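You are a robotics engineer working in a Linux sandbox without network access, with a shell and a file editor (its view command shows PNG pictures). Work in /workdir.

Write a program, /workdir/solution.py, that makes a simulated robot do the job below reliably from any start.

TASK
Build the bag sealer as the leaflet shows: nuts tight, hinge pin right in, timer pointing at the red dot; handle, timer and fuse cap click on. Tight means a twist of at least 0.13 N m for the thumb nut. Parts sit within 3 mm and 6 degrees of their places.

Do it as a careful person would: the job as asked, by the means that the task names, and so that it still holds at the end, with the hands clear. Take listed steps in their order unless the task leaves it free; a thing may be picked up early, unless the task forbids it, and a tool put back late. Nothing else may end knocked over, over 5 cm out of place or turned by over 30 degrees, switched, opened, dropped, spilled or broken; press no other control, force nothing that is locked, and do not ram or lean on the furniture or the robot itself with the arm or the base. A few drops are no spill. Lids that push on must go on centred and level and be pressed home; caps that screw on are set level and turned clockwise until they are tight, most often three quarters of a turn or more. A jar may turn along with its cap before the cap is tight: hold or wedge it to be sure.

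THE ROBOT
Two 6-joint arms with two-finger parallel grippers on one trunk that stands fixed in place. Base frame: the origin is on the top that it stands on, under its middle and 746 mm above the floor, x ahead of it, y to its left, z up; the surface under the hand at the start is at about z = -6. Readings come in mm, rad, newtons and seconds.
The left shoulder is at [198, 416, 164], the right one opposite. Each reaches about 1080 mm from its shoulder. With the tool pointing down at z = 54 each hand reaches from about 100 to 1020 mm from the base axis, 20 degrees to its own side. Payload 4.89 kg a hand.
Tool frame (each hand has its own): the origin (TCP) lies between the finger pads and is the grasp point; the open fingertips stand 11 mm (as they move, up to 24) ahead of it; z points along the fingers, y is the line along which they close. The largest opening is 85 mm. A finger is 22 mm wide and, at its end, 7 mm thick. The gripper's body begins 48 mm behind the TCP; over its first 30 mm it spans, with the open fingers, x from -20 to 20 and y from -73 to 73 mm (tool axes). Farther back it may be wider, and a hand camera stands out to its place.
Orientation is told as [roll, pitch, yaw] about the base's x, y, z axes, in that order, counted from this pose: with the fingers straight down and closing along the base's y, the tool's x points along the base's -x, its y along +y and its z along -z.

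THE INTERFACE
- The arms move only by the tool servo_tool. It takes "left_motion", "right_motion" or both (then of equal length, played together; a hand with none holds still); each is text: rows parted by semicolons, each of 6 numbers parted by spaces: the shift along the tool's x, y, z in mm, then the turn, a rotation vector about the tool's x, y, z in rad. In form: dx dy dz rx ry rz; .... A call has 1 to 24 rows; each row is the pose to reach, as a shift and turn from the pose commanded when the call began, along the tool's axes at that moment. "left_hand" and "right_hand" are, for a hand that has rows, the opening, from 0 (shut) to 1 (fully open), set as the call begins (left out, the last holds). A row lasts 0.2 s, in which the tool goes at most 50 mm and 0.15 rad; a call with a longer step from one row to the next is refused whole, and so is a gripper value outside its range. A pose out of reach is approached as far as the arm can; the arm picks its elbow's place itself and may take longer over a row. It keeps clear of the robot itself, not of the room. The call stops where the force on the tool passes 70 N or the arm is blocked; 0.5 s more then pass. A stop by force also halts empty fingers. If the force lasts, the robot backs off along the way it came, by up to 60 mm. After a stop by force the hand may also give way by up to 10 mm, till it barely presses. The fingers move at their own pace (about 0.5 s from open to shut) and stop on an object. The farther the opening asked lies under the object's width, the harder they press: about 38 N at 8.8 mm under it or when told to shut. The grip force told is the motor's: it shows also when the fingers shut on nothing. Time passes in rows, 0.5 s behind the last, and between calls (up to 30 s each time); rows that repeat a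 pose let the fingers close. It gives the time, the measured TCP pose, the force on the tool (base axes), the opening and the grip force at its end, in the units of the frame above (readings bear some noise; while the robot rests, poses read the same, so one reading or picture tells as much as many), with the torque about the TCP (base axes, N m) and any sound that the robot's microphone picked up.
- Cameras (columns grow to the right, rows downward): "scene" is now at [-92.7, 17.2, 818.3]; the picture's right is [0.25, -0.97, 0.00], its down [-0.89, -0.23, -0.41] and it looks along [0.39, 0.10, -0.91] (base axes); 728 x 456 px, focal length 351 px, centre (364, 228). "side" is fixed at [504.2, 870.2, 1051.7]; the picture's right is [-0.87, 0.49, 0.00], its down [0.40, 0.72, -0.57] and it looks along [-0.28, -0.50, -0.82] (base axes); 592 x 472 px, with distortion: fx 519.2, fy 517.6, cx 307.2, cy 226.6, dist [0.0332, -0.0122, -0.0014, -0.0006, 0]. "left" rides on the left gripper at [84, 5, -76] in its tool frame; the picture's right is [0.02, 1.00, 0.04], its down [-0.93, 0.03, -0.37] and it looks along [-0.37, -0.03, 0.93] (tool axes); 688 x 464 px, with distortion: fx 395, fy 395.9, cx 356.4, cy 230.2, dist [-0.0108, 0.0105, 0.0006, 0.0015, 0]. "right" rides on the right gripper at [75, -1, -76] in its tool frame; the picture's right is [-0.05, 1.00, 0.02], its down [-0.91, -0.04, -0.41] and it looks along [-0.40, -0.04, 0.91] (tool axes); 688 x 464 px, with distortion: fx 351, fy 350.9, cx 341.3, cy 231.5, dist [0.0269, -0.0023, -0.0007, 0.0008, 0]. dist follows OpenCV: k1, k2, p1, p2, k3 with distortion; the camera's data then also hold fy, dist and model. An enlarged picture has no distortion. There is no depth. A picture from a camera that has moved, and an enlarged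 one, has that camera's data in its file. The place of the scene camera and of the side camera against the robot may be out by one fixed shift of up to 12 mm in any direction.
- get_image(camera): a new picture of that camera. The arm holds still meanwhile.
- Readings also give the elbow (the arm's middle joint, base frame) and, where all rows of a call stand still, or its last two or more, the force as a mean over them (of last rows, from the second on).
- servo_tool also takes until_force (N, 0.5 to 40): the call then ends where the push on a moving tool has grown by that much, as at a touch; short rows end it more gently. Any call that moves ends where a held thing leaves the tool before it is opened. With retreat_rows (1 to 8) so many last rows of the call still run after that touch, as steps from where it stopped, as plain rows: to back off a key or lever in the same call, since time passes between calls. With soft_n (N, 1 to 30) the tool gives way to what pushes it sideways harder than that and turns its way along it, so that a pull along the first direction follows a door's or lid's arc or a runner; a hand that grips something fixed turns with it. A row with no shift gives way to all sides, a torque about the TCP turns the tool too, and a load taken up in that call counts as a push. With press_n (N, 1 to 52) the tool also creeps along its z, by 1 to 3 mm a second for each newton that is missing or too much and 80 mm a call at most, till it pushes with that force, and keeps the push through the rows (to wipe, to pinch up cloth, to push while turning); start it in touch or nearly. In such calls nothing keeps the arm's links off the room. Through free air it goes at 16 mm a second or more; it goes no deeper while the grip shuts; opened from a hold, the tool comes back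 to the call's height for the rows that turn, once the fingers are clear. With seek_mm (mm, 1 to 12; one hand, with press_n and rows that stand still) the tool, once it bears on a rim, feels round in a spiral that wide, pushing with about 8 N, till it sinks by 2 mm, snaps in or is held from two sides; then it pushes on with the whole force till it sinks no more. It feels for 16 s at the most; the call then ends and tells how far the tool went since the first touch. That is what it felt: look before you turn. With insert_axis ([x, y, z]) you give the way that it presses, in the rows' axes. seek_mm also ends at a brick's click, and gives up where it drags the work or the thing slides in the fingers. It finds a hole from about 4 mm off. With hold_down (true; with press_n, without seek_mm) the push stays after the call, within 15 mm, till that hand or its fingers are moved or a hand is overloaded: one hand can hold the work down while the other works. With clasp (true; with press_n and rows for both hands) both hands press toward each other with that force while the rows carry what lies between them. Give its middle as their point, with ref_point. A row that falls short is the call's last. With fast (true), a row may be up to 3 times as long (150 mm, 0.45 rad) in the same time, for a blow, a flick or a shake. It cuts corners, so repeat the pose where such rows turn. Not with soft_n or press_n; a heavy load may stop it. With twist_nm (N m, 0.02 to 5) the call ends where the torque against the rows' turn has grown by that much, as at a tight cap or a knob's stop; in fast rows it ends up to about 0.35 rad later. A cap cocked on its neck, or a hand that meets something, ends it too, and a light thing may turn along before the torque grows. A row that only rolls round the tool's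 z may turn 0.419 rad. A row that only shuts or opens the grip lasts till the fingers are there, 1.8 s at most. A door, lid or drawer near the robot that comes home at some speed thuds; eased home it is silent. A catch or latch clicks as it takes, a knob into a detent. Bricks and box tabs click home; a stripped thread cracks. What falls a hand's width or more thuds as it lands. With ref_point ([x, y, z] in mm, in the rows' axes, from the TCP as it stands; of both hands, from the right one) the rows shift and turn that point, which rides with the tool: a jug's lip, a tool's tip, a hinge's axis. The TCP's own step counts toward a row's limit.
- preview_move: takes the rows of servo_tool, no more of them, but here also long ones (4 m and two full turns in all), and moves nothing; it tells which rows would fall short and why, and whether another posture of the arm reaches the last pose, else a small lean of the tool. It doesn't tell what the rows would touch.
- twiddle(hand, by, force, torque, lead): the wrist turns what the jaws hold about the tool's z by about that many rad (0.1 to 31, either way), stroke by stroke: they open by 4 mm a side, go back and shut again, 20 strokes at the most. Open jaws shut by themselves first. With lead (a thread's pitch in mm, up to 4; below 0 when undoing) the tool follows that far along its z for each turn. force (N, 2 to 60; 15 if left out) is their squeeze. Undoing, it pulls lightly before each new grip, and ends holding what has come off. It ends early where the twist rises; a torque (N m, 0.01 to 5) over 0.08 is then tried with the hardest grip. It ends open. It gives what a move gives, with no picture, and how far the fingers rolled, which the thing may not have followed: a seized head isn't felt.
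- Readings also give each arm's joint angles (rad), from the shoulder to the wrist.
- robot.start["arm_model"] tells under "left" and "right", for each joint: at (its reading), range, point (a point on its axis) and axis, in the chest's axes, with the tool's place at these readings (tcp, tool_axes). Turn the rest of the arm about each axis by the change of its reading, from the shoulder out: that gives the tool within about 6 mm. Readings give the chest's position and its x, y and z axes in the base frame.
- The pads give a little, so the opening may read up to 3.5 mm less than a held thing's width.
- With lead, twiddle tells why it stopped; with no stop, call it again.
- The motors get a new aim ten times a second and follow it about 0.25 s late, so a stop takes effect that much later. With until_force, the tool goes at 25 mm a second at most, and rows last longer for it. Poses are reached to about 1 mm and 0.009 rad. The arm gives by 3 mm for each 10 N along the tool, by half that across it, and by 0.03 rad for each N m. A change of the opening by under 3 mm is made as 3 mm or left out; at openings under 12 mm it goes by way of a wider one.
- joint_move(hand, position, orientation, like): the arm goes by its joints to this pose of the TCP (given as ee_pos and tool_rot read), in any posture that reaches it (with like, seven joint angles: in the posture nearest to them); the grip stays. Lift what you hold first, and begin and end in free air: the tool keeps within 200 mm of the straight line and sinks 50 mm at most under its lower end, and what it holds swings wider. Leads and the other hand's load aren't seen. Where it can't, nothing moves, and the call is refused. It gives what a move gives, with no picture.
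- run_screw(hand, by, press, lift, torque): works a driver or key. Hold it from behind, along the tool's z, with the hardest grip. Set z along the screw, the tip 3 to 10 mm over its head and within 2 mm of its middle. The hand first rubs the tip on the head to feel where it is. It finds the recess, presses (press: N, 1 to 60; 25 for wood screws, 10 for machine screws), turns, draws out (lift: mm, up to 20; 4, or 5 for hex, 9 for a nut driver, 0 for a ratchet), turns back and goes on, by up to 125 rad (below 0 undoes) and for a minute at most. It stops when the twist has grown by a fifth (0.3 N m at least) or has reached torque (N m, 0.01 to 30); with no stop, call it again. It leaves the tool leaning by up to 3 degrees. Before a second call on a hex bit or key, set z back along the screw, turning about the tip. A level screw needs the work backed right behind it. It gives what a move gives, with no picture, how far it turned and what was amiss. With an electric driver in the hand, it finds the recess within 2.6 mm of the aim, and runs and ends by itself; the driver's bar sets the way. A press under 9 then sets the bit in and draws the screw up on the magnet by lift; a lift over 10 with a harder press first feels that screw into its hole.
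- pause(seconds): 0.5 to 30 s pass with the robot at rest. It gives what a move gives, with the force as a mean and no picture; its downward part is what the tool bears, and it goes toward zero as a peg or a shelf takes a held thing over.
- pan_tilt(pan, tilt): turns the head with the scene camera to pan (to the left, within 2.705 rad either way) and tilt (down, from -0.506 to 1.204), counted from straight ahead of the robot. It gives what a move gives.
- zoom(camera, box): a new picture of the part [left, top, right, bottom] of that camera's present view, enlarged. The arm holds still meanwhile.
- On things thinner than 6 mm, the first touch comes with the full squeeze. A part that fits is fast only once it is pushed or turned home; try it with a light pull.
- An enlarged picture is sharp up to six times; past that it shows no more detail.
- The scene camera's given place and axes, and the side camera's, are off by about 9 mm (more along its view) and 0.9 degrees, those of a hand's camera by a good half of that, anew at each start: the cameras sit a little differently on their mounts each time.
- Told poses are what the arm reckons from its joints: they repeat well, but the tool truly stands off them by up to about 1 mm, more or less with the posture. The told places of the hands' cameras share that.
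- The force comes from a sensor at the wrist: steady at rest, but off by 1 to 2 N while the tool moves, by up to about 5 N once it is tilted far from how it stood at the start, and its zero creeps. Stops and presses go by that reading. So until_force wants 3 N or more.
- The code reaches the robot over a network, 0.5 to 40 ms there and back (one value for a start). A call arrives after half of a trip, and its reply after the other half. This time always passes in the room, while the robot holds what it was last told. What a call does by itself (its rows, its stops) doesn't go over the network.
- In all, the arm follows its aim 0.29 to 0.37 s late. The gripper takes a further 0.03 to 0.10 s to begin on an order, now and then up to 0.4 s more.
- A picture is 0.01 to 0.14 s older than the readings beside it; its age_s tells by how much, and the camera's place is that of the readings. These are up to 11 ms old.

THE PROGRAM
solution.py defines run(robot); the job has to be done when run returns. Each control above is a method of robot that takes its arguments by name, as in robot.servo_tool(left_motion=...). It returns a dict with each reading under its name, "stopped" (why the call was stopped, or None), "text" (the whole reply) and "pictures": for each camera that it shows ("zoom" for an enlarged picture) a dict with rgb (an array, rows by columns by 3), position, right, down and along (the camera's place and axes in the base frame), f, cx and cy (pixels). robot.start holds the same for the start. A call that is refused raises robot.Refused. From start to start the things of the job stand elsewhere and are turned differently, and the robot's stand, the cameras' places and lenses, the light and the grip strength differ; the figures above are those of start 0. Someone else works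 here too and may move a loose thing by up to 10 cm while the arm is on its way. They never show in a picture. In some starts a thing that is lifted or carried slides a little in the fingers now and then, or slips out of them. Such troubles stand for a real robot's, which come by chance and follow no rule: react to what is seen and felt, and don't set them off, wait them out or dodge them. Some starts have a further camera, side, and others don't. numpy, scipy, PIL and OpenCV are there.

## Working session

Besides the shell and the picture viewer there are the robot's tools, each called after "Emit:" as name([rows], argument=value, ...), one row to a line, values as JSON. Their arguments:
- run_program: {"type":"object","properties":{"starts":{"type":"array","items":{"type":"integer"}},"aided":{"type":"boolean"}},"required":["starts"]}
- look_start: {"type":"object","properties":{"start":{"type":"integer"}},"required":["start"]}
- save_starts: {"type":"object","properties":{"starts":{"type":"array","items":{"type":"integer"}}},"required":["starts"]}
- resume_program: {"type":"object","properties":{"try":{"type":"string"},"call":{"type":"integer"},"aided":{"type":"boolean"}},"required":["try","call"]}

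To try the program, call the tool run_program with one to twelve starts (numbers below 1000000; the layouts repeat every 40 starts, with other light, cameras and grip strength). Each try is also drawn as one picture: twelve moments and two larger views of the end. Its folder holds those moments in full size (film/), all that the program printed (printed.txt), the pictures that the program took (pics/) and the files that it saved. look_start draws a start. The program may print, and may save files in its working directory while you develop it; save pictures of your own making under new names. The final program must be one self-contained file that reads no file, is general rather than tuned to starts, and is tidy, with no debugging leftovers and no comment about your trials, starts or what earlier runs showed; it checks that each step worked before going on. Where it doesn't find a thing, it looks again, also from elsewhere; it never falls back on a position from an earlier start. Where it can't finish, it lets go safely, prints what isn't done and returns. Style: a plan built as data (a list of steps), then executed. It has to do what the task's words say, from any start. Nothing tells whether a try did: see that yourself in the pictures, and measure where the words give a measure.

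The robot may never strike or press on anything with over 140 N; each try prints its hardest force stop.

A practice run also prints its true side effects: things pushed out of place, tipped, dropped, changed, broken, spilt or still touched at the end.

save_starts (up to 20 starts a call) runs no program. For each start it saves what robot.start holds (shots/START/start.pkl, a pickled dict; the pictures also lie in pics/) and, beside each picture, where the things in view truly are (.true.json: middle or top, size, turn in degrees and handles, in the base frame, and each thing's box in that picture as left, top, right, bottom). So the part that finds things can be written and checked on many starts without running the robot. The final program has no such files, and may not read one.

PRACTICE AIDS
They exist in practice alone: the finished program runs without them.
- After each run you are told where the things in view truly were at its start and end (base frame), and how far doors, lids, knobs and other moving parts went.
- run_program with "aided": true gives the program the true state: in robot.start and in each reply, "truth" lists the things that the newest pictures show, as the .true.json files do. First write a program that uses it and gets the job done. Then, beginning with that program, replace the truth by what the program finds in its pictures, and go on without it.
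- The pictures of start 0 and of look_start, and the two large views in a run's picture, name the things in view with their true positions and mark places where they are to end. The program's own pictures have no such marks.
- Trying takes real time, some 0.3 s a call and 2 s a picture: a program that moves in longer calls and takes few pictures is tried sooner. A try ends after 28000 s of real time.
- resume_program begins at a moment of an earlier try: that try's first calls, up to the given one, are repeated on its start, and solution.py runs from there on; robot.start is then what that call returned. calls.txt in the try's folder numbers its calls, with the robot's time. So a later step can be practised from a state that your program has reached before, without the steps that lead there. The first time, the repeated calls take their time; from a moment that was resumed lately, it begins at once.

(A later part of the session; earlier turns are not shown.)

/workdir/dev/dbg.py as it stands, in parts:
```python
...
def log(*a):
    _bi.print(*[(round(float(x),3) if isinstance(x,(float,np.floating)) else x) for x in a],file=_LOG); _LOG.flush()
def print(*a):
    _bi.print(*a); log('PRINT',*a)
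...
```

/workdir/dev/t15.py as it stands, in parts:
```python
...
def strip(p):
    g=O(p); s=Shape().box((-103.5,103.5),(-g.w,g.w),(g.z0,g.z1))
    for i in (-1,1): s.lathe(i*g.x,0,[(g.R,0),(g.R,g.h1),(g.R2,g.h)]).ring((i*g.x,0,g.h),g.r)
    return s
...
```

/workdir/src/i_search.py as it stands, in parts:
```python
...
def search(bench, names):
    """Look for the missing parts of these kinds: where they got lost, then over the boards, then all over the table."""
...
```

Emit:
run_program(starts=[214,205,239,217,207,206,237,210,212,219,201,208], aided=true)

```text
start 214: the program ran to its end; ended at 1855 s after 986 calls; force stops 0; side effects: none; picture: runs/015_start214/film.png
truly, at the start (base frame, mm): sealer body middle [331.0, -158.0, 47.0], turned 110.0 degrees; insulating bar middle [340.0, -383.0, 19.0], turned -174.0 degrees; heating strip middle [353.0, 74.0, 16.0], turned 21.0 degrees; non-stick cover middle [317.0, -473.0, 16.0], turned -3.0 degrees; clamp strip middle [339.0, 168.0, 16.0], turned 24.0 degrees; clamp strip middle [347.0, 127.0, 16.0], turned 32.0 degrees; ceramic fuse middle [310.0, 213.0, 21.0], turned -47.0 degrees; pressure arm middle [227.0, -592.0, 27.0], turned -163.0 degrees; hinge pin middle [466.0, 216.0, 13.0], turned -82.0 degrees; thumb nut middle [223.0, 107.0, 12.0], turned 174.0 degrees; thumb nut middle [184.0, 295.0, 3.0], turned -169.0 degrees; thumb nut middle [229.0, 227.0, 12.0], turned 173.0 degrees; thumb nut middle [264.0, 250.0, 12.0], turned 157.0 degrees; fuse cap middle [328.0, 249.0, 17.0], turned 107.0 degrees; timer knob middle [368.0, 245.0, 14.0], turned -36.0 degrees; arm handle middle [489.0, 153.0, 21.0], turned -13.0 degrees
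truly, at the end (base frame, mm): sealer body middle [330.0, -158.0, 47.0], turned 110.0 degrees; insulating bar middle [321.0, -187.0, 53.0], turned 110.0 degrees; heating strip middle [320.0, -187.0, 61.0], turned -70.0 degrees; non-stick cover middle [320.0, -187.0, 57.0], turned -70.0 degrees; clamp strip middle [298.0, -196.0, 58.0], turned -70.0 degrees; clamp strip middle [343.0, -179.0, 58.0], turned -70.0 degrees; ceramic fuse middle [414.0, -260.0, 69.0], turned -72.0 degrees; pressure arm middle [315.0, -169.0, 83.0], turned 111.0 degrees; hinge pin middle [275.0, -49.0, 81.0], turned 111.0 degrees; thumb nut middle [367.0, -243.0, 67.0], turned -91.0 degrees; thumb nut middle [321.0, -260.0, 67.0], turned -17.0 degrees; thumb nut middle [274.0, -131.0, 67.0], turned -124.0 degrees; thumb nut middle [320.0, -115.0, 67.0], turned -105.0 degrees; fuse cap middle [413.0, -260.0, 77.0], turned 110.0 degrees; timer knob middle [374.0, -167.0, 63.0], turned 110.0 degrees; arm handle middle [353.0, -270.0, 108.0], turned -144.0 degrees
The bag sealer is built.

start 205: the program ran to its end; ended at 806 s after 514 calls; force stops 0; side effects: none; picture: runs/015_start205/film.png
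truly, at the start (base frame, mm): sealer body middle [288.0, 37.0, 49.0], turned 171.0 degrees; insulating bar middle [229.0, -117.0, 22.0], turned 13.0 degrees; heating strip middle [376.0, 281.0, 18.0], turned -178.0 degrees; non-stick cover middle [246.0, -192.0, 18.0], turned 13.0 degrees; clamp strip middle [372.0, 370.0, 19.0], turned 11.0 degrees; clamp strip middle [369.0, 325.0, 19.0], turned -175.0 degrees; ceramic fuse middle [386.0, 417.0, 24.0], turned -71.0 degrees; pressure arm middle [261.0, -277.0, 33.0], turned 13.0 degrees; hinge pin middle [496.0, 409.0, 15.0], turned -88.0 degrees; thumb nut middle [256.0, 331.0, 14.0], turned 179.0 degrees; thumb nut middle [211.0, 467.0, 9.0], turned -122.0 degrees; thumb nut middle [339.0, 399.0, 14.0], turned 76.0 degrees; thumb nut middle [385.0, 449.0, 14.0], turned -44.0 degrees; fuse cap middle [422.0, 422.0, 20.0], turned 150.0 degrees; timer knob middle [206.0, 418.0, 8.0], turned -33.0 degrees; arm handle middle [493.0, 484.0, 24.0], turned -165.0 degrees
truly, at the end (base frame, mm): sealer body middle [288.0, 37.0, 49.0], turned 171.0 degrees; insulating bar middle [309.0, 14.0, 54.0], turned -9.0 degrees; heating strip middle [308.0, 14.0, 63.0], turned 171.0 degrees; non-stick cover middle [246.0, -192.0, 18.0], turned 13.0 degrees; clamp strip middle [372.0, 370.0, 19.0], turned 11.0 degrees; clamp strip middle [369.0, 325.0, 19.0], turned -175.0 degrees; ceramic fuse middle [386.0, 417.0, 24.0], turned -71.0 degrees; pressure arm middle [261.0, -277.0, 33.0], turned 13.0 degrees; hinge pin middle [496.0, 409.0, 15.0], turned -88.0 degrees; thumb nut middle [256.0, 331.0, 14.0], turned 179.0 degrees; thumb nut middle [211.0, 467.0, 9.0], turned -122.0 degrees; thumb nut middle [339.0, 399.0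, 14.0], turned 76.0 degrees; thumb nut middle [335.0, 470.0, 14.0], turned -41.0 degrees; fuse cap middle [422.0, 422.0, 20.0], turned 150.0 degrees; timer knob middle [206.0, 418.0, 8.0], turned -33.0 degrees; arm handle middle [493.0, 484.0, 24.0], turned -165.0 degrees
heating strip: it lies 6.4 mm aside and 3.4 mm high
heating strip: it is no longer where it was seen
heating strip: it was not found
heating strip: it was not found
heating strip: it was not found
Not done: heating strip, non-stick cover, clamp strip, clamp strip, thumb nut, thumb nut, thumb nut, thumb nut, ceramic fuse, fuse cap, timer knob, pressure arm, hinge pin, arm handle

start 239: the program ran to its end; ended at 1597 s after 789 calls; force stops 0; side effects: none; picture: runs/015_start239/film.png
truly, at the start (base frame, mm): sealer body middle [379.0, -111.0, 46.0], turned 44.0 degrees; insulating bar middle [366.0, -355.0, 19.0], turned 10.0 degrees; heating strip middle [304.0, 67.0, 16.0], turned -162.0 degrees; non-stick cover middle [379.0, -429.0, 16.0], turned 10.0 degrees; clamp strip middle [283.0, 146.0, 17.0], turned 18.0 degrees; clamp strip middle [296.0, 104.0, 17.0], turned -158.0 degrees; ceramic fuse middle [276.0, 210.0, 21.0], turned 144.0 degrees; pressure arm middle [390.0, -514.0, 31.0], turned 10.0 degrees; hinge pin middle [398.0, 213.0, 13.0], turned -76.0 degrees; thumb nut middle [140.0, 86.0, 3.0], turned 152.0 degrees; thumb nut middle [174.0, 234.0, 12.0], turned -48.0 degrees; thumb nut middle [189.0, 196.0, 12.0], turned 116.0 degrees; thumb nut middle [193.0, 247.0, 12.0], turned -162.0 degrees; fuse cap middle [472.0, 141.0, 8.0], turned -75.0 degrees; timer knob middle [104.0, 247.0, 6.0], turned -40.0 degrees; arm handle middle [379.0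, 315.0, 13.0], turned 7.0 degrees
truly, at the end (base frame, mm): sealer body middle [378.0, -109.0, 46.0], turned 44.0 degrees; insulating bar middle [348.0, -112.0, 52.0], turned 44.0 degrees; heating strip middle [347.0, -112.0, 60.0], turned -136.0 degrees; non-stick cover middle [347.0, -112.0, 56.0], turned 44.0 degrees; clamp strip middle [331.0, -95.0, 57.0], turned -136.0 degrees; clamp strip middle [364.0, -130.0, 57.0], turned -136.0 degrees; ceramic fuse middle [319.0, -224.0, 69.0], turned 130.0 degrees; pressure arm middle [390.0, -514.0, 31.0], turned 10.0 degrees; hinge pin middle [398.0, 213.0, 13.0], turned -76.0 degrees; thumb nut middle [316.0, -176.0, 65.0], turned -140.0 degrees; thumb nut middle [283.0, -141.0, 65.0], turned -96.0 degrees; thumb nut middle [379.0, -49.0, 65.0], turned 18.0 degrees; thumb nut middle [412.0, -83.0, 65.0], turned 125.0 degrees; fuse cap middle [472.0, 141.0, 8.0], turned -75.0 degrees; timer knob middle [104.0, 247.0, 6.0], turned -40.0 degrees; arm handle middle [379.0, 315.0, 13.0], turned 7.0 degrees
heating strip: it has slipped out of the fingers
heating strip: it has slipped out of the fingers
fuse cap: it lies otherwise than it seemed
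fuse cap: it lies otherwise than it seemed
fuse cap: it lies otherwise than it seemed
fuse cap: it lies otherwise than it seemed
fuse cap: it lies otherwise than it seemed
fuse cap: it lies otherwise than it seemed
fuse cap: it lies otherwise than it seemed
Not done: fuse cap, timer knob, pressure arm, hinge pin, arm handle

start 217: the program ran to its end; ended at 2238 s after 1223 calls; force stops 0; side effects: none; picture: runs/015_start217/film.png
truly, at the start (base frame, mm): sealer body middle [289.0, -4.0, 48.0], turned -47.0 degrees; insulating bar middle [340.0, -216.0, 21.0], turned -163.0 degrees; heating strip middle [307.0, 206.0, 18.0], turned 7.0 degrees; non-stick cover middle [356.0, -289.0, 18.0], turned 22.0 degrees; clamp strip middle [296.0, 293.0, 18.0], turned 172.0 degrees; clamp strip middle [303.0, 248.0, 18.0], turned -175.0 degrees; ceramic fuse middle [293.0, 324.0, 23.0], turned 68.0 degrees; pressure arm middle [408.0, -415.0, 20.0], turned 29.0 degrees; hinge pin middle [420.0, 329.0, 15.0], turned -86.0 degrees; thumb nut middle [190.0, 347.0, 14.0], turned 35.0 degrees; thumb nut middle [156.0, 375.0, 14.0], turned 145.0 degrees; thumb nut middle [223.0, 344.0, 14.0], turned 137.0 degrees; thumb nut middle [295.0, 405.0, 14.0], turned -96.0 degrees; fuse cap middle [168.0, 297.0, 19.0], turned 57.0 degrees; timer knob middle [434.0, 284.0, 17.0], turned 99.0 degrees; arm handle middle [256.0, 372.0, 23.0], turned -78.0 degrees
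truly, at the end (base frame, mm): sealer body middle [288.0, -5.0, 48.0], turned -47.0 degrees; insulating bar middle [286.0, 24.0, 53.0], turned 133.0 degrees; heating strip middle [286.0, 24.0, 61.0], turned -47.0 degrees; non-stick cover middle [286.0, 25.0, 58.0], turned 133.0 degrees; clamp strip middle [303.0, 41.0, 58.0], turned 133.0 degrees; clamp strip middle [269.0, 8.0, 58.0], turned 133.0 degrees; ceramic fuse middle [176.0, 53.0, 69.0], turned 72.0 degrees; pressure arm middle [299.0, 11.0, 82.0], turned -47.0 degrees; hinge pin middle [377.0, -80.0, 81.0], turned -47.0 degrees; thumb nut middle [347.0, -7.0, 66.0], turned -120.0 degrees; thumb nut middle [313.0, -39.0, 66.0], turned -12.0 degrees; thumb nut middle [224.0, 56.0, 66.0], turned -31.0 degrees; thumb nut middle [258.0, 88.0, 66.0], turned -75.0 degrees; fuse cap middle [176.0, 54.0, 76.0], turned 90.0 degrees; timer knob middle [245.0, -13.0, 63.0], turned -44.0 degrees; arm handle middle [229.0, 86.0, 106.0], turned -81.0 degrees
heating strip: it has slipped out of the fingers
thumb nut: it does not come up
thumb nut: the arms are in each other's way
thumb nut: it is no longer where it was seen
thumb nut: it does not come up
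thumb nut: it lies otherwise than it seemed
thumb nut: it does not come up
thumb nut: it lies otherwise than it seemed
thumb nut: it does not come up
thumb nut: it lies otherwise than it seemed
thumb nut: the right arm fell short of its way
thumb nut: the right arm fell short of its way
thumb nut: the right arm fell short of its way
thumb nut: the right arm fell short of its way
thumb nut: the right arm fell short of its way
The bag sealer is built.

start 207: the program ran to its end; ended at 1790 s after 962 calls; force stops 0; side effects: none; picture: runs/015_start207/film.png
truly, at the start (base frame, mm): sealer body middle [228.0, -40.0, 48.0], turned -66.0 degrees; insulating bar middle [360.0, -282.0, 21.0], turned 6.0 degrees; heating strip middle [275.0, 159.0, 18.0], turned -161.0 degrees; non-stick cover middle [343.0, -351.0, 18.0], turned -4.0 degrees; clamp strip middle [260.0, 244.0, 19.0], turned 21.0 degrees; clamp strip middle [264.0, 202.0, 19.0], turned 11.0 degrees; ceramic fuse middle [253.0, 301.0, 23.0], turned -126.0 degrees; pressure arm middle [333.0, -436.0, 33.0], turned -4.0 degrees; hinge pin middle [380.0, 295.0, 15.0], turned -80.0 degrees; thumb nut middle [116.0, 181.0, 5.0], turned 91.0 degrees; thumb nut middle [127.0, 303.0, 14.0], turned -31.0 degrees; thumb nut middle [175.0, 279.0, 14.0], turned -56.0 degrees; thumb nut middle [195.0, 314.0, 14.0], turned -69.0 degrees; fuse cap middle [163.0, 323.0, 20.0], turned 57.0 degrees; timer knob middle [349.0, 327.0, 17.0], turned -69.0 degrees; arm handle middle [392.0, 384.0, 23.0], turned 41.0 degrees
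truly, at the end (base frame, mm): sealer body middle [227.0, -40.0, 48.0], turned -66.0 degrees; insulating bar middle [234.0, -10.0, 53.0], turned 114.0 degrees; heating strip middle [234.0, -11.0, 61.0], turned 114.0 degrees; non-stick cover middle [234.0, -11.0, 58.0], turned 115.0 degrees; clamp strip middle [256.0, -1.0, 59.0], turned -66.0 degrees; clamp strip middle [213.0, -20.0, 59.0], turned -66.0 degrees; ceramic fuse middle [140.0, 53.0, 70.0], turned -68.0 degrees; pressure arm middle [242.0, -28.0, 83.0], turned -66.0 degrees; hinge pin middle [287.0, -140.0, 81.0], turned -66.0 degrees; thumb nut middle [186.0, 40.0, 67.0], turned 129.0 degrees; thumb nut middle [229.0, 59.0, 67.0], turned 118.0 degrees; thumb nut middle [283.0, -61.0, 67.0], turned 138.0 degrees; thumb nut middle [240.0, -80.0, 67.0], turned -45.0 degrees; fuse cap middle [140.0, 53.0, 77.0], turned 143.0 degrees; timer knob middle [184.0, -33.0, 64.0], turned -66.0 degrees; arm handle middle [200.0, 67.0, 107.0], turned 54.0 degrees
heating strip: it has slipped out of the fingers
The bag sealer is built.

start 206: the program ran to its end; ended at 1992 s after 1063 calls; force stops 0; side effects: none; picture: runs/015_start206/film.png
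truly, at the start (base frame, mm): sealer body middle [343.0, -105.0, 42.0], turned -146.0 degrees; insulating bar middle [388.0, -361.0, 13.0], turned -174.0 degrees; heating strip middle [332.0, 121.0, 10.0], turned 32.0 degrees; non-stick cover middle [386.0, -437.0, 10.0], turned 6.0 degrees; clamp strip middle [314.0, 203.0, 10.0], turned 19.0 degrees; clamp strip middle [325.0, 170.0, 10.0], turned -160.0 degrees; ceramic fuse middle [296.0, 230.0, 15.0], turned -60.0 degrees; pressure arm middle [391.0, -525.0, 25.0], turned 6.0 degrees; hinge pin middle [430.0, 277.0, 7.0], turned -75.0 degrees; thumb nut middle [196.0, 224.0, 6.0], turned 97.0 degrees; thumb nut middle [243.0, 340.0, -1.0], turned 12.0 degrees; thumb nut middle [340.0, 268.0, 6.0], turned 120.0 degrees; thumb nut middle [252.0, 294.0, 6.0], turned 169.0 degrees; fuse cap middle [144.0, 187.0, 3.0], turned -62.0 degrees; timer knob middle [136.0, 304.0, 4.0], turned 115.0 degrees; arm handle middle [514.0, 369.0, 7.0], turned 16.0 degrees
truly, at the end (base frame, mm): sealer body middle [342.0, -104.0, 42.0], turned -146.0 degrees; insulating bar middle [374.0, -107.0, 47.0], turned -146.0 degrees; heating strip middle [374.0, -107.0, 55.0], turned 34.0 degrees; non-stick cover middle [373.0, -107.0, 52.0], turned 34.0 degrees; clamp strip middle [388.0, -128.0, 52.0], turned 34.0 degrees; clamp strip middle [360.0, -87.0, 52.0], turned -146.0 degrees; ceramic fuse middle [423.0, 1.0, 64.0], turned -110.0 degrees; pressure arm middle [357.0, -119.0, 78.0], turned -146.0 degrees; hinge pin middle [249.0, -185.0, 76.0], turned -147.0 degrees; thumb nut middle [330.0, -166.0, 61.0], turned 148.0 degrees; thumb nut middle [445.0, -89.0, 61.0], turned -24.0 degrees; thumb nut middle [418.0, -48.0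, 61.0], turned 131.0 degrees; thumb nut middle [303.0, -125.0, 61.0], turned 145.0 degrees; fuse cap middle [423.0, 2.0, 72.0], turned 21.0 degrees; timer knob middle [342.0, -59.0, 58.0], turned -146.0 degrees; arm handle middle [448.0, -59.0, 103.0], turned -9.0 degrees
thumb nut: it is no longer where it was seen
arm handle: it is no longer where it was seen
arm handle: the body no longer stands where it stood
arm handle: the body no longer stands where it stood
arm handle: the body no longer stands where it stood
arm handle: it is no longer where it was seen
The bag sealer is built.

start 237: the program ran to its end; ended at 484 s after 303 calls; force stops 0; side effects: none; picture: runs/015_start237/film.png
truly, at the start (base frame, mm): sealer body middle [240.0, 61.0, 43.0], turned 136.0 degrees; insulating bar middle [189.0, -131.0, 16.0], turned 161.0 degrees; heating strip middle [324.0, 253.0, 12.0], turned 168.0 degrees; non-stick cover middle [190.0, -201.0, 12.0], turned -17.0 degrees; clamp strip middle [332.0, 339.0, 13.0], turned 168.0 degrees; clamp strip middle [326.0, 295.0, 13.0], turned 175.0 degrees; ceramic fuse middle [322.0, 381.0, 18.0], turned -155.0 degrees; pressure arm middle [160.0, -284.0, 27.0], turned -17.0 degrees; hinge pin middle [464.0, 359.0, 9.0], turned -97.0 degrees; thumb nut middle [201.0, 355.0, 8.0], turned 160.0 degrees; thumb nut middle [169.0, 397.0, -1.0], turned 177.0 degrees; thumb nut middle [276.0, 379.0, 8.0], turned 86.0 degrees; thumb nut middle [293.0, 414.0, 8.0], turned 83.0 degrees; fuse cap middle [453.0, 420.0, 14.0], turned -179.0 degrees; timer knob middle [357.0, 482.0, 2.0], turned 89.0 degrees; arm handle middle [465.0, 281.0, 18.0], turned -131.0 degrees
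truly, at the end (base frame, mm): sealer body middle [240.0, 61.0, 43.0], turned 136.0 degrees; insulating bar middle [244.0, 30.0, 49.0], turned 136.0 degrees; heating strip middle [640.0, 387.0, -4.0], turned 86.0 degrees; non-stick cover middle [190.0, -201.0, 12.0], turned -17.0 degrees; clamp strip middle [332.0, 339.0, 13.0], turned 168.0 degrees; clamp strip middle [326.0, 295.0, 13.0], turned 175.0 degrees; ceramic fuse middle [322.0, 381.0, 18.0], turned -155.0 degrees; pressure arm middle [160.0, -284.0, 27.0], turned -17.0 degrees; hinge pin middle [464.0, 359.0, 9.0], turned -97.0 degrees; thumb nut middle [201.0, 355.0, 8.0], turned 160.0 degrees; thumb nut middle [169.0, 397.0, -1.0], turned 177.0 degrees; thumb nut middle [276.0, 379.0, 8.0], turned 86.0 degrees; thumb nut middle [293.0, 414.0, 8.0], turned 83.0 degrees; fuse cap middle [453.0, 420.0, 14.0], turned -179.0 degrees; timer knob middle [357.0, 482.0, 2.0], turned 89.0 degrees; arm handle middle [465.0, 281.0, 18.0], turned -131.0 degrees
heating strip: it has slid in the fingers
heating strip: it lies otherwise than it seemed
heating strip: the fingers closed to 4.0 mm, not to 13.3
heating strip: it is no longer where it was seen
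heating strip: neither hand can get at the heating strip
heating strip: neither hand can get at the heating strip
heating strip: neither hand can get at the heating strip
heating strip: neither hand can get at the heating strip
heating strip: neither hand can get at the heating strip
heating strip: neither hand can get at the heating strip
heating strip: neither hand can get at the heating strip
Not done: heating strip, non-stick cover, clamp strip, clamp strip, thumb nut, thumb nut, thumb nut, thumb nut, ceramic fuse, fuse cap, timer knob, pressure arm, hinge pin, arm handle

start 210: the program ran to its end; ended at 1618 s after 831 calls; force stops 0; side effects: none; picture: runs/015_start210/film.png
truly, at the start (base frame, mm): sealer body middle [317.0, -69.0, 46.0], turned 71.0 degrees; insulating bar middle [394.0, -268.0, 18.0], turned 20.0 degrees; heating strip middle [256.0, 149.0, 14.0], turned -169.0 degrees; non-stick cover middle [395.0, -349.0, 14.0], turned 12.0 degrees; clamp strip middle [241.0, 235.0, 15.0], turned -166.0 degrees; clamp strip middle [249.0, 187.0, 15.0], turned 16.0 degrees; pressure arm middle [371.0, -519.0, 11.0], turned 37.0 degrees; hinge pin middle [360.0, 294.0, 11.0], turned -79.0 degrees; thumb nut middle [139.0, 263.0, 10.0], turned -143.0 degrees; thumb nut middle [89.0, 311.0, 10.0], turned 132.0 degrees; thumb nut middle [266.0, 297.0, 10.0], turned 75.0 degrees; fuse cap middle [105.0, 192.0, 16.0], turned -126.0 degrees; timer knob middle [374.0, 243.0, 13.0], turned -54.0 degrees; arm handle middle [224.0, 314.0, 20.0], turned 118.0 degrees; leaflet middle [572.0, 64.0, 128.0], turned -78.0 degrees; small parts board middle [246.0, 247.0, 5.0], turned -79.0 degrees
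truly, at the end (base frame, mm): sealer body middle [316.0, -68.0, 46.0], turned 71.0 degrees; insulating bar middle [290.0, -85.0, 51.0], turned -109.0 degrees; heating strip middle [289.0, -85.0, 59.0], turned 71.0 degrees; non-stick cover middle [289.0, -85.0, 56.0], turned 71.0 degrees; clamp strip middle [267.0, -77.0, 56.0], turned 71.0 degrees; clamp strip middle [313.0, -93.0, 56.0], turned -109.0 degrees; pressure arm middle [371.0, -519.0, 11.0], turned 37.0 degrees; hinge pin middle [360.0, 295.0, 11.0], turned -79.0 degrees; thumb nut middle [291.0, -158.0, 65.0], turned 19.0 degrees; thumb nut middle [244.0, -142.0, 65.0], turned -72.0 degrees; thumb nut middle [288.0, -13.0, 65.0], turned -127.0 degrees; thumb nut middle [334.0, -28.0, 65.0], turned -39.0 degrees; fuse cap middle [317.0, -200.0, 76.0], turned -72.0 degrees; timer knob middle [344.0, -104.0, 62.0], turned 71.0 degrees; arm handle middle [224.0, 314.0, 20.0], turned 118.0 degrees; arm board middle [397.0, -359.0, 11.0], turned -78.0 degrees
thumb nut: the right arm fell short of its way
pressure arm: it is no longer where it was seen
pressure arm: it is no longer where it was seen
pressure arm: it is no longer where it was seen
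Not done: pressure arm, hinge pin, arm handle

start 212: the program ran to its end; ended at 2015 s after 1054 calls; force stops 0; side effects: none; picture: runs/015_start212/film.png
truly, at the start (base frame, mm): sealer body middle [339.0, -125.0, 43.0], turned -154.0 degrees; insulating bar middle [362.0, -291.0, 17.0], turned -157.0 degrees; heating strip middle [303.0, 154.0, 14.0], turned 179.0 degrees; non-stick cover middle [384.0, -353.0, 14.0], turned 14.0 degrees; clamp strip middle [296.0, 232.0, 14.0], turned -13.0 degrees; clamp strip middle [296.0, 197.0, 14.0], turned 171.0 degrees; ceramic fuse middle [293.0, 294.0, 19.0], turned 18.0 degrees; pressure arm middle [411.0, -517.0, 10.0], turned -142.0 degrees; hinge pin middle [414.0, 276.0, 10.0], turned -85.0 degrees; thumb nut middle [181.0, 233.0, 9.0], turned 64.0 degrees; thumb nut middle [239.0, 293.0, 9.0], turned -72.0 degrees; thumb nut middle [246.0, 372.0, 1.0], turned 74.0 degrees; timer knob middle [428.0, 391.0, 4.0], turned 29.0 degrees; arm handle middle [404.0, 335.0, 19.0], turned 123.0 degrees; leaflet middle [627.0, -72.0, 128.0], turned -75.0 degrees; small parts board middle [301.0, 243.0, 4.0], turned -85.0 degrees
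truly, at the end (base frame, mm): sealer body middle [339.0, -125.0, 43.0], turned -154.0 degrees; insulating bar middle [368.0, -132.0, 49.0], turned -154.0 degrees; heating strip middle [368.0, -132.0, 56.0], turned -154.0 degrees; non-stick cover middle [368.0, -132.0, 53.0], turned 26.0 degrees; clamp strip middle [378.0, -153.0, 54.0], turned 26.0 degrees; clamp strip middle [358.0, -111.0, 54.0], turned -154.0 degrees; ceramic fuse middle [429.0, -37.0, 64.0], turned 2.0 degrees; pressure arm middle [352.0, -141.0, 77.0], turned -155.0 degrees; hinge pin middle [241.0, -187.0, 76.0], turned -155.0 degrees; thumb nut middle [417.0, -83.0, 62.0], turned -26.0 degrees; thumb nut middle [299.0, -139.0, 62.0], turned 86.0 degrees; thumb nut middle [319.0, -181.0, 62.0], turned 175.0 degrees; thumb nut middle [437.0, -125.0, 62.0], turned -149.0 degrees; fuse cap middle [428.0, -37.0, 72.0], turned -157.0 degrees; timer knob middle [344.0, -82.0, 59.0], turned -154.0 degrees; arm handle middle [445.0, -97.0, 102.0], turned 151.0 degrees
thumb nut: it does not come up
thumb nut: it is no longer where it was seen
pressure arm: it is no longer where it was seen
pressure arm: it is no longer where it was seen
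pressure arm: it is no longer where it was seen
pressure arm: it is no longer where it was seen
pressure arm: it has slipped out of the fingers
The bag sealer is built.

start 219: the program ran to its end; ended at 1041 s after 611 calls; force stops 0; side effects: none; picture: runs/015_start219/film.png
truly, at the start (base frame, mm): sealer body middle [414.0, 21.0, 48.0], turned 158.0 degrees; insulating bar middle [282.0, -146.0, 20.0], turned 6.0 degrees; heating strip middle [421.0, 261.0, 17.0], turned -171.0 degrees; non-stick cover middle [291.0, -224.0, 16.0], turned 6.0 degrees; clamp strip middle [423.0, 346.0, 17.0], turned 17.0 degrees; clamp strip middle [420.0, 300.0, 17.0], turned 15.0 degrees; ceramic fuse middle [407.0, 380.0, 22.0], turned -76.0 degrees; pressure arm middle [307.0, -313.0, 28.0], turned 22.0 degrees; hinge pin middle [554.0, 375.0, 13.0], turned -93.0 degrees; thumb nut middle [265.0, 398.0, 7.0], turned -84.0 degrees; thumb nut middle [300.0, 453.0, 12.0], turned 123.0 degrees; thumb nut middle [333.0, 403.0, 12.0], turned 75.0 degrees; thumb nut middle [370.0, 460.0, 12.0], turned 10.0 degrees; fuse cap middle [555.0, 255.0, 18.0], turned -52.0 degrees; timer knob middle [540.0, 320.0, 15.0], turned -172.0 degrees; arm handle middle [458.0, 398.0, 22.0], turned -7.0 degrees
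truly, at the end (base frame, mm): sealer body middle [414.0, 21.0, 48.0], turned 158.0 degrees; insulating bar middle [430.0, -7.0, 54.0], turned -22.0 degrees; heating strip middle [429.0, -7.0, 62.0], turned -22.0 degrees; non-stick cover middle [429.0, -8.0, 59.0], turned -22.0 degrees; clamp strip middle [420.0, -30.0, 59.0], turned -22.0 degrees; clamp strip middle [438.0, 16.0, 59.0], turned -22.0 degrees; ceramic fuse middle [407.0, 380.0, 22.0], turned -76.0 degrees; pressure arm middle [307.0, -313.0, 28.0], turned 22.0 degrees; hinge pin middle [554.0, 375.0, 13.0], turned -93.0 degrees; thumb nut middle [356.0, -4.0, 73.0], turned -165.0 degrees; thumb nut middle [300.0, 453.0, 12.0], turned 123.0 degrees; thumb nut middle [503.0, -10.0, 68.0], turned 130.0 degrees; thumb nut middle [370.0, 460.0, 12.0], turned 10.0 degrees; fuse cap middle [555.0, 255.0, 18.0], turned -52.0 degrees; timer knob middle [540.0, 320.0, 15.0], turned -172.0 degrees; arm handle middle [458.0, 398.0, 22.0], turned -7.0 degrees
heating strip: it has slid in the fingers
heating strip: it lies otherwise than it seemed
thumb nut: the arms are in each other's way
thumb nut: the arms are in each other's way
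thumb nut: the arms are in each other's way
thumb nut: the arms are in each other's way
thumb nut: the arms are in each other's way
thumb nut: the arms are in each other's way
thumb nut: the arms are in each other's way
Not done: thumb nut, thumb nut, thumb nut, ceramic fuse, fuse cap, timer knob, pressure arm, hinge pin, arm handle

start 201: the program ran to its end; ended at 1747 s after 954 calls; force stops 0; side effects: none; picture: runs/015_start201/film.png
truly, at the start (base frame, mm): sealer body middle [408.0, 97.0, 48.0], turned -138.0 degrees; insulating bar middle [316.0, -113.0, 20.0], turned 174.0 degrees; heating strip middle [423.0, 317.0, 17.0], turned 2.0 degrees; non-stick cover middle [314.0, -192.0, 17.0], turned -2.0 degrees; clamp strip middle [434.0, 410.0, 17.0], turned -1.0 degrees; clamp strip middle [429.0, 359.0, 17.0], turned 180.0 degrees; ceramic fuse middle [455.0, 443.0, 22.0], turned 121.0 degrees; pressure arm middle [233.0, -254.0, 28.0], turned -4.0 degrees; hinge pin middle [571.0, 420.0, 13.0], turned -98.0 degrees; thumb nut middle [303.0, 359.0, 12.0], turned 86.0 degrees; thumb nut middle [280.0, 510.0, 3.0], turned 10.0 degrees; thumb nut middle [362.0, 477.0, 12.0], turned -114.0 degrees; thumb nut middle [362.0, 522.0, 12.0], turned -60.0 degrees; fuse cap middle [446.0, 261.0, 8.0], turned -13.0 degrees; timer knob middle [500.0, 508.0, 15.0], turned -134.0 degrees; arm handle middle [615.0, 496.0, 22.0], turned 62.0 degrees
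truly, at the end (base frame, mm): sealer body middle [407.0, 98.0, 48.0], turned -138.0 degrees; insulating bar middle [439.0, 100.0, 54.0], turned -138.0 degrees; heating strip middle [438.0, 100.0, 62.0], turned 42.0 degrees; non-stick cover middle [439.0, 100.0, 59.0], turned 42.0 degrees; clamp strip middle [456.0, 82.0, 59.0], turned 42.0 degrees; clamp strip middle [422.0, 119.0, 59.0], turned -138.0 degrees; ceramic fuse middle [472.0, 216.0, 71.0], turned 151.0 degrees; pressure arm middle [425.0, 87.0, 85.0], turned -138.0 degrees; hinge pin middle [326.0, 6.0, 83.0], turned -138.0 degrees; thumb nut middle [473.0, 165.0, 68.0], turned -17.0 degrees; thumb nut middle [370.0, 72.0, 68.0], turned -121.0 degrees; thumb nut middle [403.0, 35.0, 68.0], turned 110.0 degrees; thumb nut middle [507.0, 128.0, 68.0], turned -171.0 degrees; fuse cap middle [472.0, 216.0, 79.0], turned -15.0 degrees; timer knob middle [399.0, 144.0, 65.0], turned -138.0 degrees; arm handle middle [507.0, 159.0, 111.0], turned 82.0 degrees
The bag sealer is built.

start 208: the program ran to its end; ended at 1669 s after 960 calls; force stops 0; side effects: none; picture: runs/015_start208/film.png
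truly, at the start (base frame, mm): sealer body middle [353.0, -52.0, 50.0], turned 168.0 degrees; insulating bar middle [278.0, -251.0, 22.0], turned 18.0 degrees; heating strip middle [372.0, 217.0, 19.0], turned 5.0 degrees; non-stick cover middle [302.0, -326.0, 19.0], turned 18.0 degrees; clamp strip middle [369.0, 306.0, 19.0], turned -170.0 degrees; clamp strip middle [372.0, 254.0, 19.0], turned 1.0 degrees; ceramic fuse middle [363.0, 344.0, 24.0], turned 39.0 degrees; pressure arm middle [347.0, -414.0, 30.0], turned -175.0 degrees; hinge pin middle [506.0, 332.0, 15.0], turned -92.0 degrees; thumb nut middle [239.0, 268.0, 14.0], turned 79.0 degrees; thumb nut middle [298.0, 407.0, 14.0], turned 41.0 degrees; thumb nut middle [321.0, 332.0, 14.0], turned -112.0 degrees; thumb nut middle [347.0, 369.0, 14.0], turned 2.0 degrees; fuse cap middle [199.0, 415.0, 9.0], turned -91.0 degrees; timer knob middle [518.0, 396.0, 17.0], turned -129.0 degrees; arm handle middle [510.0, 260.0, 24.0], turned -106.0 degrees
truly, at the end (base frame, mm): sealer body middle [352.0, -51.0, 50.0], turned 168.0 degrees; insulating bar middle [372.0, -75.0, 56.0], turned -12.0 degrees; heating strip middle [373.0, -76.0, 64.0], turned -12.0 degrees; non-stick cover middle [373.0, -76.0, 61.0], turned -12.0 degrees; clamp strip middle [367.0, -100.0, 61.0], turned 169.0 degrees; clamp strip middle [377.0, -51.0, 61.0], turned -12.0 degrees; ceramic fuse middle [485.0, -34.0, 73.0], turned 26.0 degrees; pressure arm middle [353.0, -72.0, 86.0], turned 168.0 degrees; hinge pin middle [230.0, -41.0, 85.0], turned 168.0 degrees; thumb nut middle [445.0, -66.0, 70.0], turned -128.0 degrees; thumb nut middle [435.0, -114.0, 70.0], turned -125.0 degrees; thumb nut middle [300.0, -86.0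, 70.0], turned -14.0 degrees; thumb nut middle [310.0, -37.0, 70.0], turned -178.0 degrees; fuse cap middle [485.0, -35.0, 81.0], turned 62.0 degrees; timer knob middle [384.0, -19.0, 67.0], turned 168.0 degrees; arm handle middle [460.0, -95.0, 112.0], turned -149.0 degrees
thumb nut: the fingers met something beside it
The bag sealer is built.
```

```bash
cd /workdir/runs && tail -qn1 015_*/log.txt | awk '{printf "%d/%d/%d ",$3,$5,$7}'; echo; cat > ../dev/st.py <<'EOF'
import glob,re,sys
for d in sorted(sum((glob.glob(p) for p in sys.argv[2:]),[])):
    on=False; out=[]; prev=None
    for l in open(d+'/log.txt'):
        if l.startswith('====='): on=sys.argv[1] in l
        if not on: continue
        g=re.search(r'gap=([\d.-]+)/([\d.-]+)',l)
        if l.startswith('choice'): out.append('| '+re.sub(r'\s+','',l.split('array(')[1])[:-2] if 'array' in l else '|none')
        if l.startswith('pick fit'): out.append('z'+l.split(' z ')[1].split()[0][:4])
        if g:
            s=(round(float(g[1])*2)/2,float(g[2])>5)
            if (s[1] or prev and prev[1]) and s!=prev: out.append(f"{g[1]}/{float(g[2]):.0f}")
            prev=s
        if l.startswith('  part'): out.append(re.sub(r'\s+',' ',l[6:].strip())[:4]+str([round(float(x)) for x in l[l.index('[')+1:l.index(']')].split()]).replace(' ',''))
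        if l.startswith('SET IN'): out.append('short'+l.split()[-3])
        if l.startswith('PRINT'): out.append('!'+l.split(':')[1].strip()[:14])
    print(d[:3],d[9:],*out)
EOF
python3 ../dev/st.py heating '015_*' '013_*'
```

```text
3356/126/345 967/110/346 3460/182/346 3235/142/346 2946/130/345 2896/150/345 3406/165/345 3292/129/345 3784/268/346 1788/282/346 584/66/344 2644/172/346 
013 11 | [0.,0.,-1.7] z16.7 0.0/34 12.8/0 !the fingers cl | [14.,0.,-1.7] z16.1 4.9/41 85.3/0 0.72[0,0,0,0,1,0] 4.9/41 0.72[0,-1,0,0,0,0] short2.936 12.8/0 0.73[0,0,3,0,0,0]
013 130 | [0.,0.,-1.7] z16.6 4.8/48 85.2/0 0.69[0,1,0,0,0,0] 4.8/47 0.69[0,0,0,0,0,0] short3.174 12.9/0 0.70[0,0,3,0,0,0]
013 14
013 145 | [0.,0.,-1.7] z16.4 0.0/39 12.9/0 !the fingers cl | [14.,0.,-1.7] z16.8 0.0/38 12.9/0 !the fingers cl | [-14.,0.,-1.7] z15.7 4.3/46 85.0/0 0.73[2,0,0,0,0,-1] 4.3/46 0.72[0,0,0,0,0,0] short3.67 12.9/0 0.69[0,0,2,-19,0,0] 0.0/39 0.64[0,0,1,-1,1,0]
013 159
013 17
013 24 | [14.,0.,-1.7] z15.8 4.8/38 85.2/0 0.70[1,0,0,0,0,0] 4.8/38 0.70[0,1,1,0,0,-1] short2.472 12.8/0 0.75[0,0,3,0,0,0]
013 28 | [0.,0.,-1.7] z15.6 4.8/43 85.3/0 0.78[-1,0,-1,0,0,0] 4.8/42 0.74[0,-1,0,0,0,0] short3.463 12.7/0 0.77[0,0,4,0,0,0]
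013 3 | [0.,0.,-1.7] z16.1 4.8/38 85.2/0 0.68[-1,0,0,0,0,0] 4.8/39 0.73[0,0,0,0,0,0] short3.883 12.7/0 0.76[0,0,1,29,0,0] 0.0/34 0.70[0,0,0,2,0,0]
013 5
013 6 | [0.,0.,-1.7] z16.8 4.7/40 85.0/0 0.75[0,1,0,0,0,0] 4.7/40 0.70[0,-1,0,0,0,0] short2.925 12.9/0 0.70[1,0,0,-27,0,0] 0.0/35 0.67[0,0,0,0,0,0]
013 7 | [0.,0.,-1.7] z15.7 4.8/42 85.1/0 0.77[1,0,0,0,0,0] 4.8/42 0.69[0,0,0,0,0,0] short3.072 12.7/0 0.76[0,0,3,0,0,0]
015 201 | [0.,0.,-2.8] z16.3 4.8/40 85.1/0 0.68[1,0,0,0,0,0] 4.8/40 0.67[0,1,0,0,0,0] short5.438 12.8/0 0.66[0,0,6,0,0,0]
015 205 | [0.,0.,-2.8] z16.2 4.8/43 85.3/0 0.65[0,0,0,0,0,0] 4.8/43 0.68[0,0,0,0,0,0] short4.728 12.7/0 0.69[0,0,2,28,0,0] 0.0/37 44.8/0 0.73[1,-2,2,-28,-2,2] !it lies 6.4 mm | [106.14,0.,1.2] z61.4 !it is no longe !it was not fou !it was not fou !it was not fou !heating strip,
015 206 | [0.,0.,-2.8] z18.0 4.7/40 85.3/0 0.67[-1,1,1,0,0,0] 4.7/40 0.66[0,0,0,0,0,0] short2.479 12.7/0 0.68[0,0,2,0,0,0]
015 207 | [0.,0.,-2.8] z15.2 4.3/37 0.0/33 !it has slipped 85.2/0 | [28.,0.,-2.8] z61.0 4.8/38 85.2/0 0.76[0,0,0,0,0,0] 4.8/37 0.75[0,1,0,0,0,0] short3.315 12.7/0 0.72[0,0,3,0,0,0]
015 208 | [0.,0.,-2.8] z16.6 4.8/36 20.8/0 4.8/36 85.2/0 0.77[0,-1,0,0,0,0] 4.8/36 0.71[1,1,0,0,0,0] short4.167 12.8/0 0.72[0,0,2,22,0,0] 0.0/31 45.6/0 0.70[0,0,3,-22,0,0]
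015 210 | [0.,0.,-2.8] z15.8 4.9/38 85.1/0 0.74[0,0,-1,0,0,0] 4.9/38 0.70[0,1,0,0,0,0] short5.37 12.8/0 0.70[0,0,6,0,0,0]
015 212 | [0.,0.,-2.8] z15.6 4.3/43 85.2/0 0.69[0,0,0,0,0,0] 4.3/43 0.70[0,0,0,0,0,0] short4.132 12.8/0 0.73[0,0,1,-26,0,0] 0.0/37 44.9/0 0.73[0,0,3,26,0,0]
015 214 | [0.,0.,-2.8] z16.8 4.8/42 20.8/0 4.8/42 85.2/0 0.68[0,0,0,0,0,0] 4.8/42 0.72[0,0,0,0,0,0] short3.728 12.7/0 0.69[0,0,4,0,0,0]
015 217 | [0.,0.,-2.8] z15.6 4.6/36 0.0/31 !it has slipped 85.1/0 | [0.,0.,-2.8] z15.0 4.6/36 85.1/0 0.66[0,0,-1,0,0,0] 4.6/36 0.63[0,0,0,0,0,0] short4.689 12.9/0 0.69[0,0,5,0,0,0]
015 219 | [0.,0.,-2.8] z16.2 4.8/41 85.2/0 0.69[1,-1,-1,0,0,1] !it has slid in 4.8/41 12.8/0 | [-108.3,0.,1.2] z-0.4 !it lies otherw | [-108.3,0.,1.2] z-0.4 13.6/36 85.2/0 0.73[2,0,-3,0,1,0] 13.6/36 0.71[-4,0,6,0,-2,0] short0.0 21.6/0 0.67[2,1,0,0,0,0]
015 237 | [0.,0.,-2.8] z15.9 4.8/40 85.1/0 0.75[1,0,-1,0,0,0] !it has slid in 4.8/40 12.8/0 | [107.02,0.,1.2] z0.0 !it lies otherw | [107.02,0.,1.2] z-0.6 !the fingers cl | [-107.02,0.,1.2] z-1.7 !it is no longe |none |none |none !neither hand c |none |none |none !neither hand c |none |none |none !neither hand c |none |none |none !neither hand c |none |none |none !neither hand c |none |none |none !neither hand c |none |none |none !neither hand c !heating strip,
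015 239 | [0.,0.,-2.8] z16.3 4.9/36 0.0/31 !it has slipped 85.3/0 | [0.,0.,-2.8] z15.8 4.9/36 0.0/29 !it has slipped 85.3/0 0.0/29 85.3/0 | [0.,0.,-2.8] z16.3 4.9/36 85.3/0 0.71[0,-1,1,0,0,0] 4.9/36 0.66[-1,0,0,0,0,0] short4.339 12.8/0 0.70[1,0,5,0,0,0]
```

```bash
cd /workdir/runs && for s in 207 217 239 212; do grep -h -B3 "PRINT.*slipped" 015_start$s/log.txt | grep -v "^--\|^PRINT" | sed 's/ T=\[[^]]*\]//; s/ r=\[[^]]*\]//' | cut -c1-220; echo; done; python3 - <<'EOF'
import pickle
for s in (205,208,212):
    m=pickle.load(open(f'015_start{s}/meta.pkl','rb')); last=None
    for i,x in enumerate(m['meta']):
        if x['tag']=='heating strip':
            for t in x['truth'] or []:
                if t['name']=='heating strip' and (t['centre'],t['tilt'])!=last: last=(t['centre'],t['tilt']); print(s,i,t['centre'],t['tilt'],end='; ')
    print()
EOF
```

```text
   #199 t=251.0 servo hand=0.0 l n=3 p=[277.0,159.7,36.8] F=[0.2,-0.5,0.3] gap=4.3/37.3 
   #200 t=253.1 servo until_force=9 l n=5 p=[277.3,159.7,72.8] F=[0.6,-0.3,-0.3] gap=4.3/37.6 
   #201 t=258.2 servo l n=23 p=[235.0,-11.3,127.7] F=[0.4,-0.3,0.1] gap=0.0/32.9 stopped in row 23 (left hand): the held thing left the tool; the commanded pose is now the measured one

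   #282 t=416.9 servo hand=0.0 l n=3 p=[308.0,206.0,37.7] F=[-0.6,-0.8,0.1] gap=4.6/35.5 
   #283 t=419.0 servo until_force=9 l n=5 p=[307.7,206.3,73.4] F=[-1.3,-0.5,-0.6] gap=4.6/35.8 
   #284 t=420.9 servo l n=11 p=[311.7,144.2,136.3] F=[-0.8,-0.4,-1.0] gap=0.0/31.4 stopped in row 6 (left hand): the held thing left the tool; the commanded pose is now the measured one

   #200 t=264.7 servo hand=0.0 r n=3 p=[303.4,67.3,35.6] F=[-0.4,-0.3,0.9] gap=4.9/35.7 
   #201 t=266.9 servo until_force=9 r n=5 p=[303.2,67.5,71.8] F=[0.0,0.0,-0.7] gap=4.9/36.1 
   #202 t=268.3 servo r n=15 p=[294.1,27.9,133.2] F=[0.1,0.3,0.1] gap=0.0/31.3 stopped in row 4 (right hand): the held thing left the tool; the commanded pose is now the measured one
   #231 t=318.9 servo hand=0.0 r n=3 p=[304.3,69.1,35.0] F=[0.0,0.0,0.3] gap=4.9/36.5 
   #232 t=321.0 servo until_force=9 r n=5 p=[303.8,68.9,70.9] F=[-0.2,-0.5,-0.3] gap=4.9/35.9 
   #233 t=322.5 servo r n=15 p=[293.8,23.2,134.6] F=[-0.2,0.7,0.6] gap=0.0/29.2 stopped in row 5 (right hand): the held thing left the tool; the commanded pose is now the measured one

   #871 t=1773.9 servo r n=24 p=[364.2,-196.8,176.9] F=[0.4,-0.8,-1.7] gap=29.5/44.3 
   #872 t=1779.5 servo r n=24 p=[238.4,0.7,52.1] F=[0.6,-0.7,0.5] gap=29.5/44.9 
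   #873 t=1781.5 servo until_force=4 r n=19 p=[238.4,0.5,40.7] F=[1.0,-0.9,-0.1] gap=18.8/0.0 stopped in row 8 (right hand): the held thing left the tool; the commanded pose is now the measured one

205 138 [376.0, 281.0, 18.0] 0; 205 142 [309.0, 13.0, 110.0] 0; 205 148 [309.0, 13.0, 73.0] 0; 205 152 [309.0, 13.0, 74.0] 0; 205 154 [309.0, 14.0, 63.0] 0; 205 161 [308.0, 14.0, 63.0] 0; 
208 109 [372.0, 217.0, 19.0] 0; 208 112 [373.0, -77.0, 113.0] 0; 208 118 [373.0, -76.0, 75.0] 0; 208 124 [373.0, -77.0, 64.0] 0; 
212 115 [303.0, 154.0, 14.0] 0; 212 118 [368.0, -131.0, 102.0] 0; 212 124 [368.0, -131.0, 67.0] 0; 212 130 [368.0, -132.0, 56.0] 0; 212 136 [369.0, -132.0, 56.0] 0; 
```

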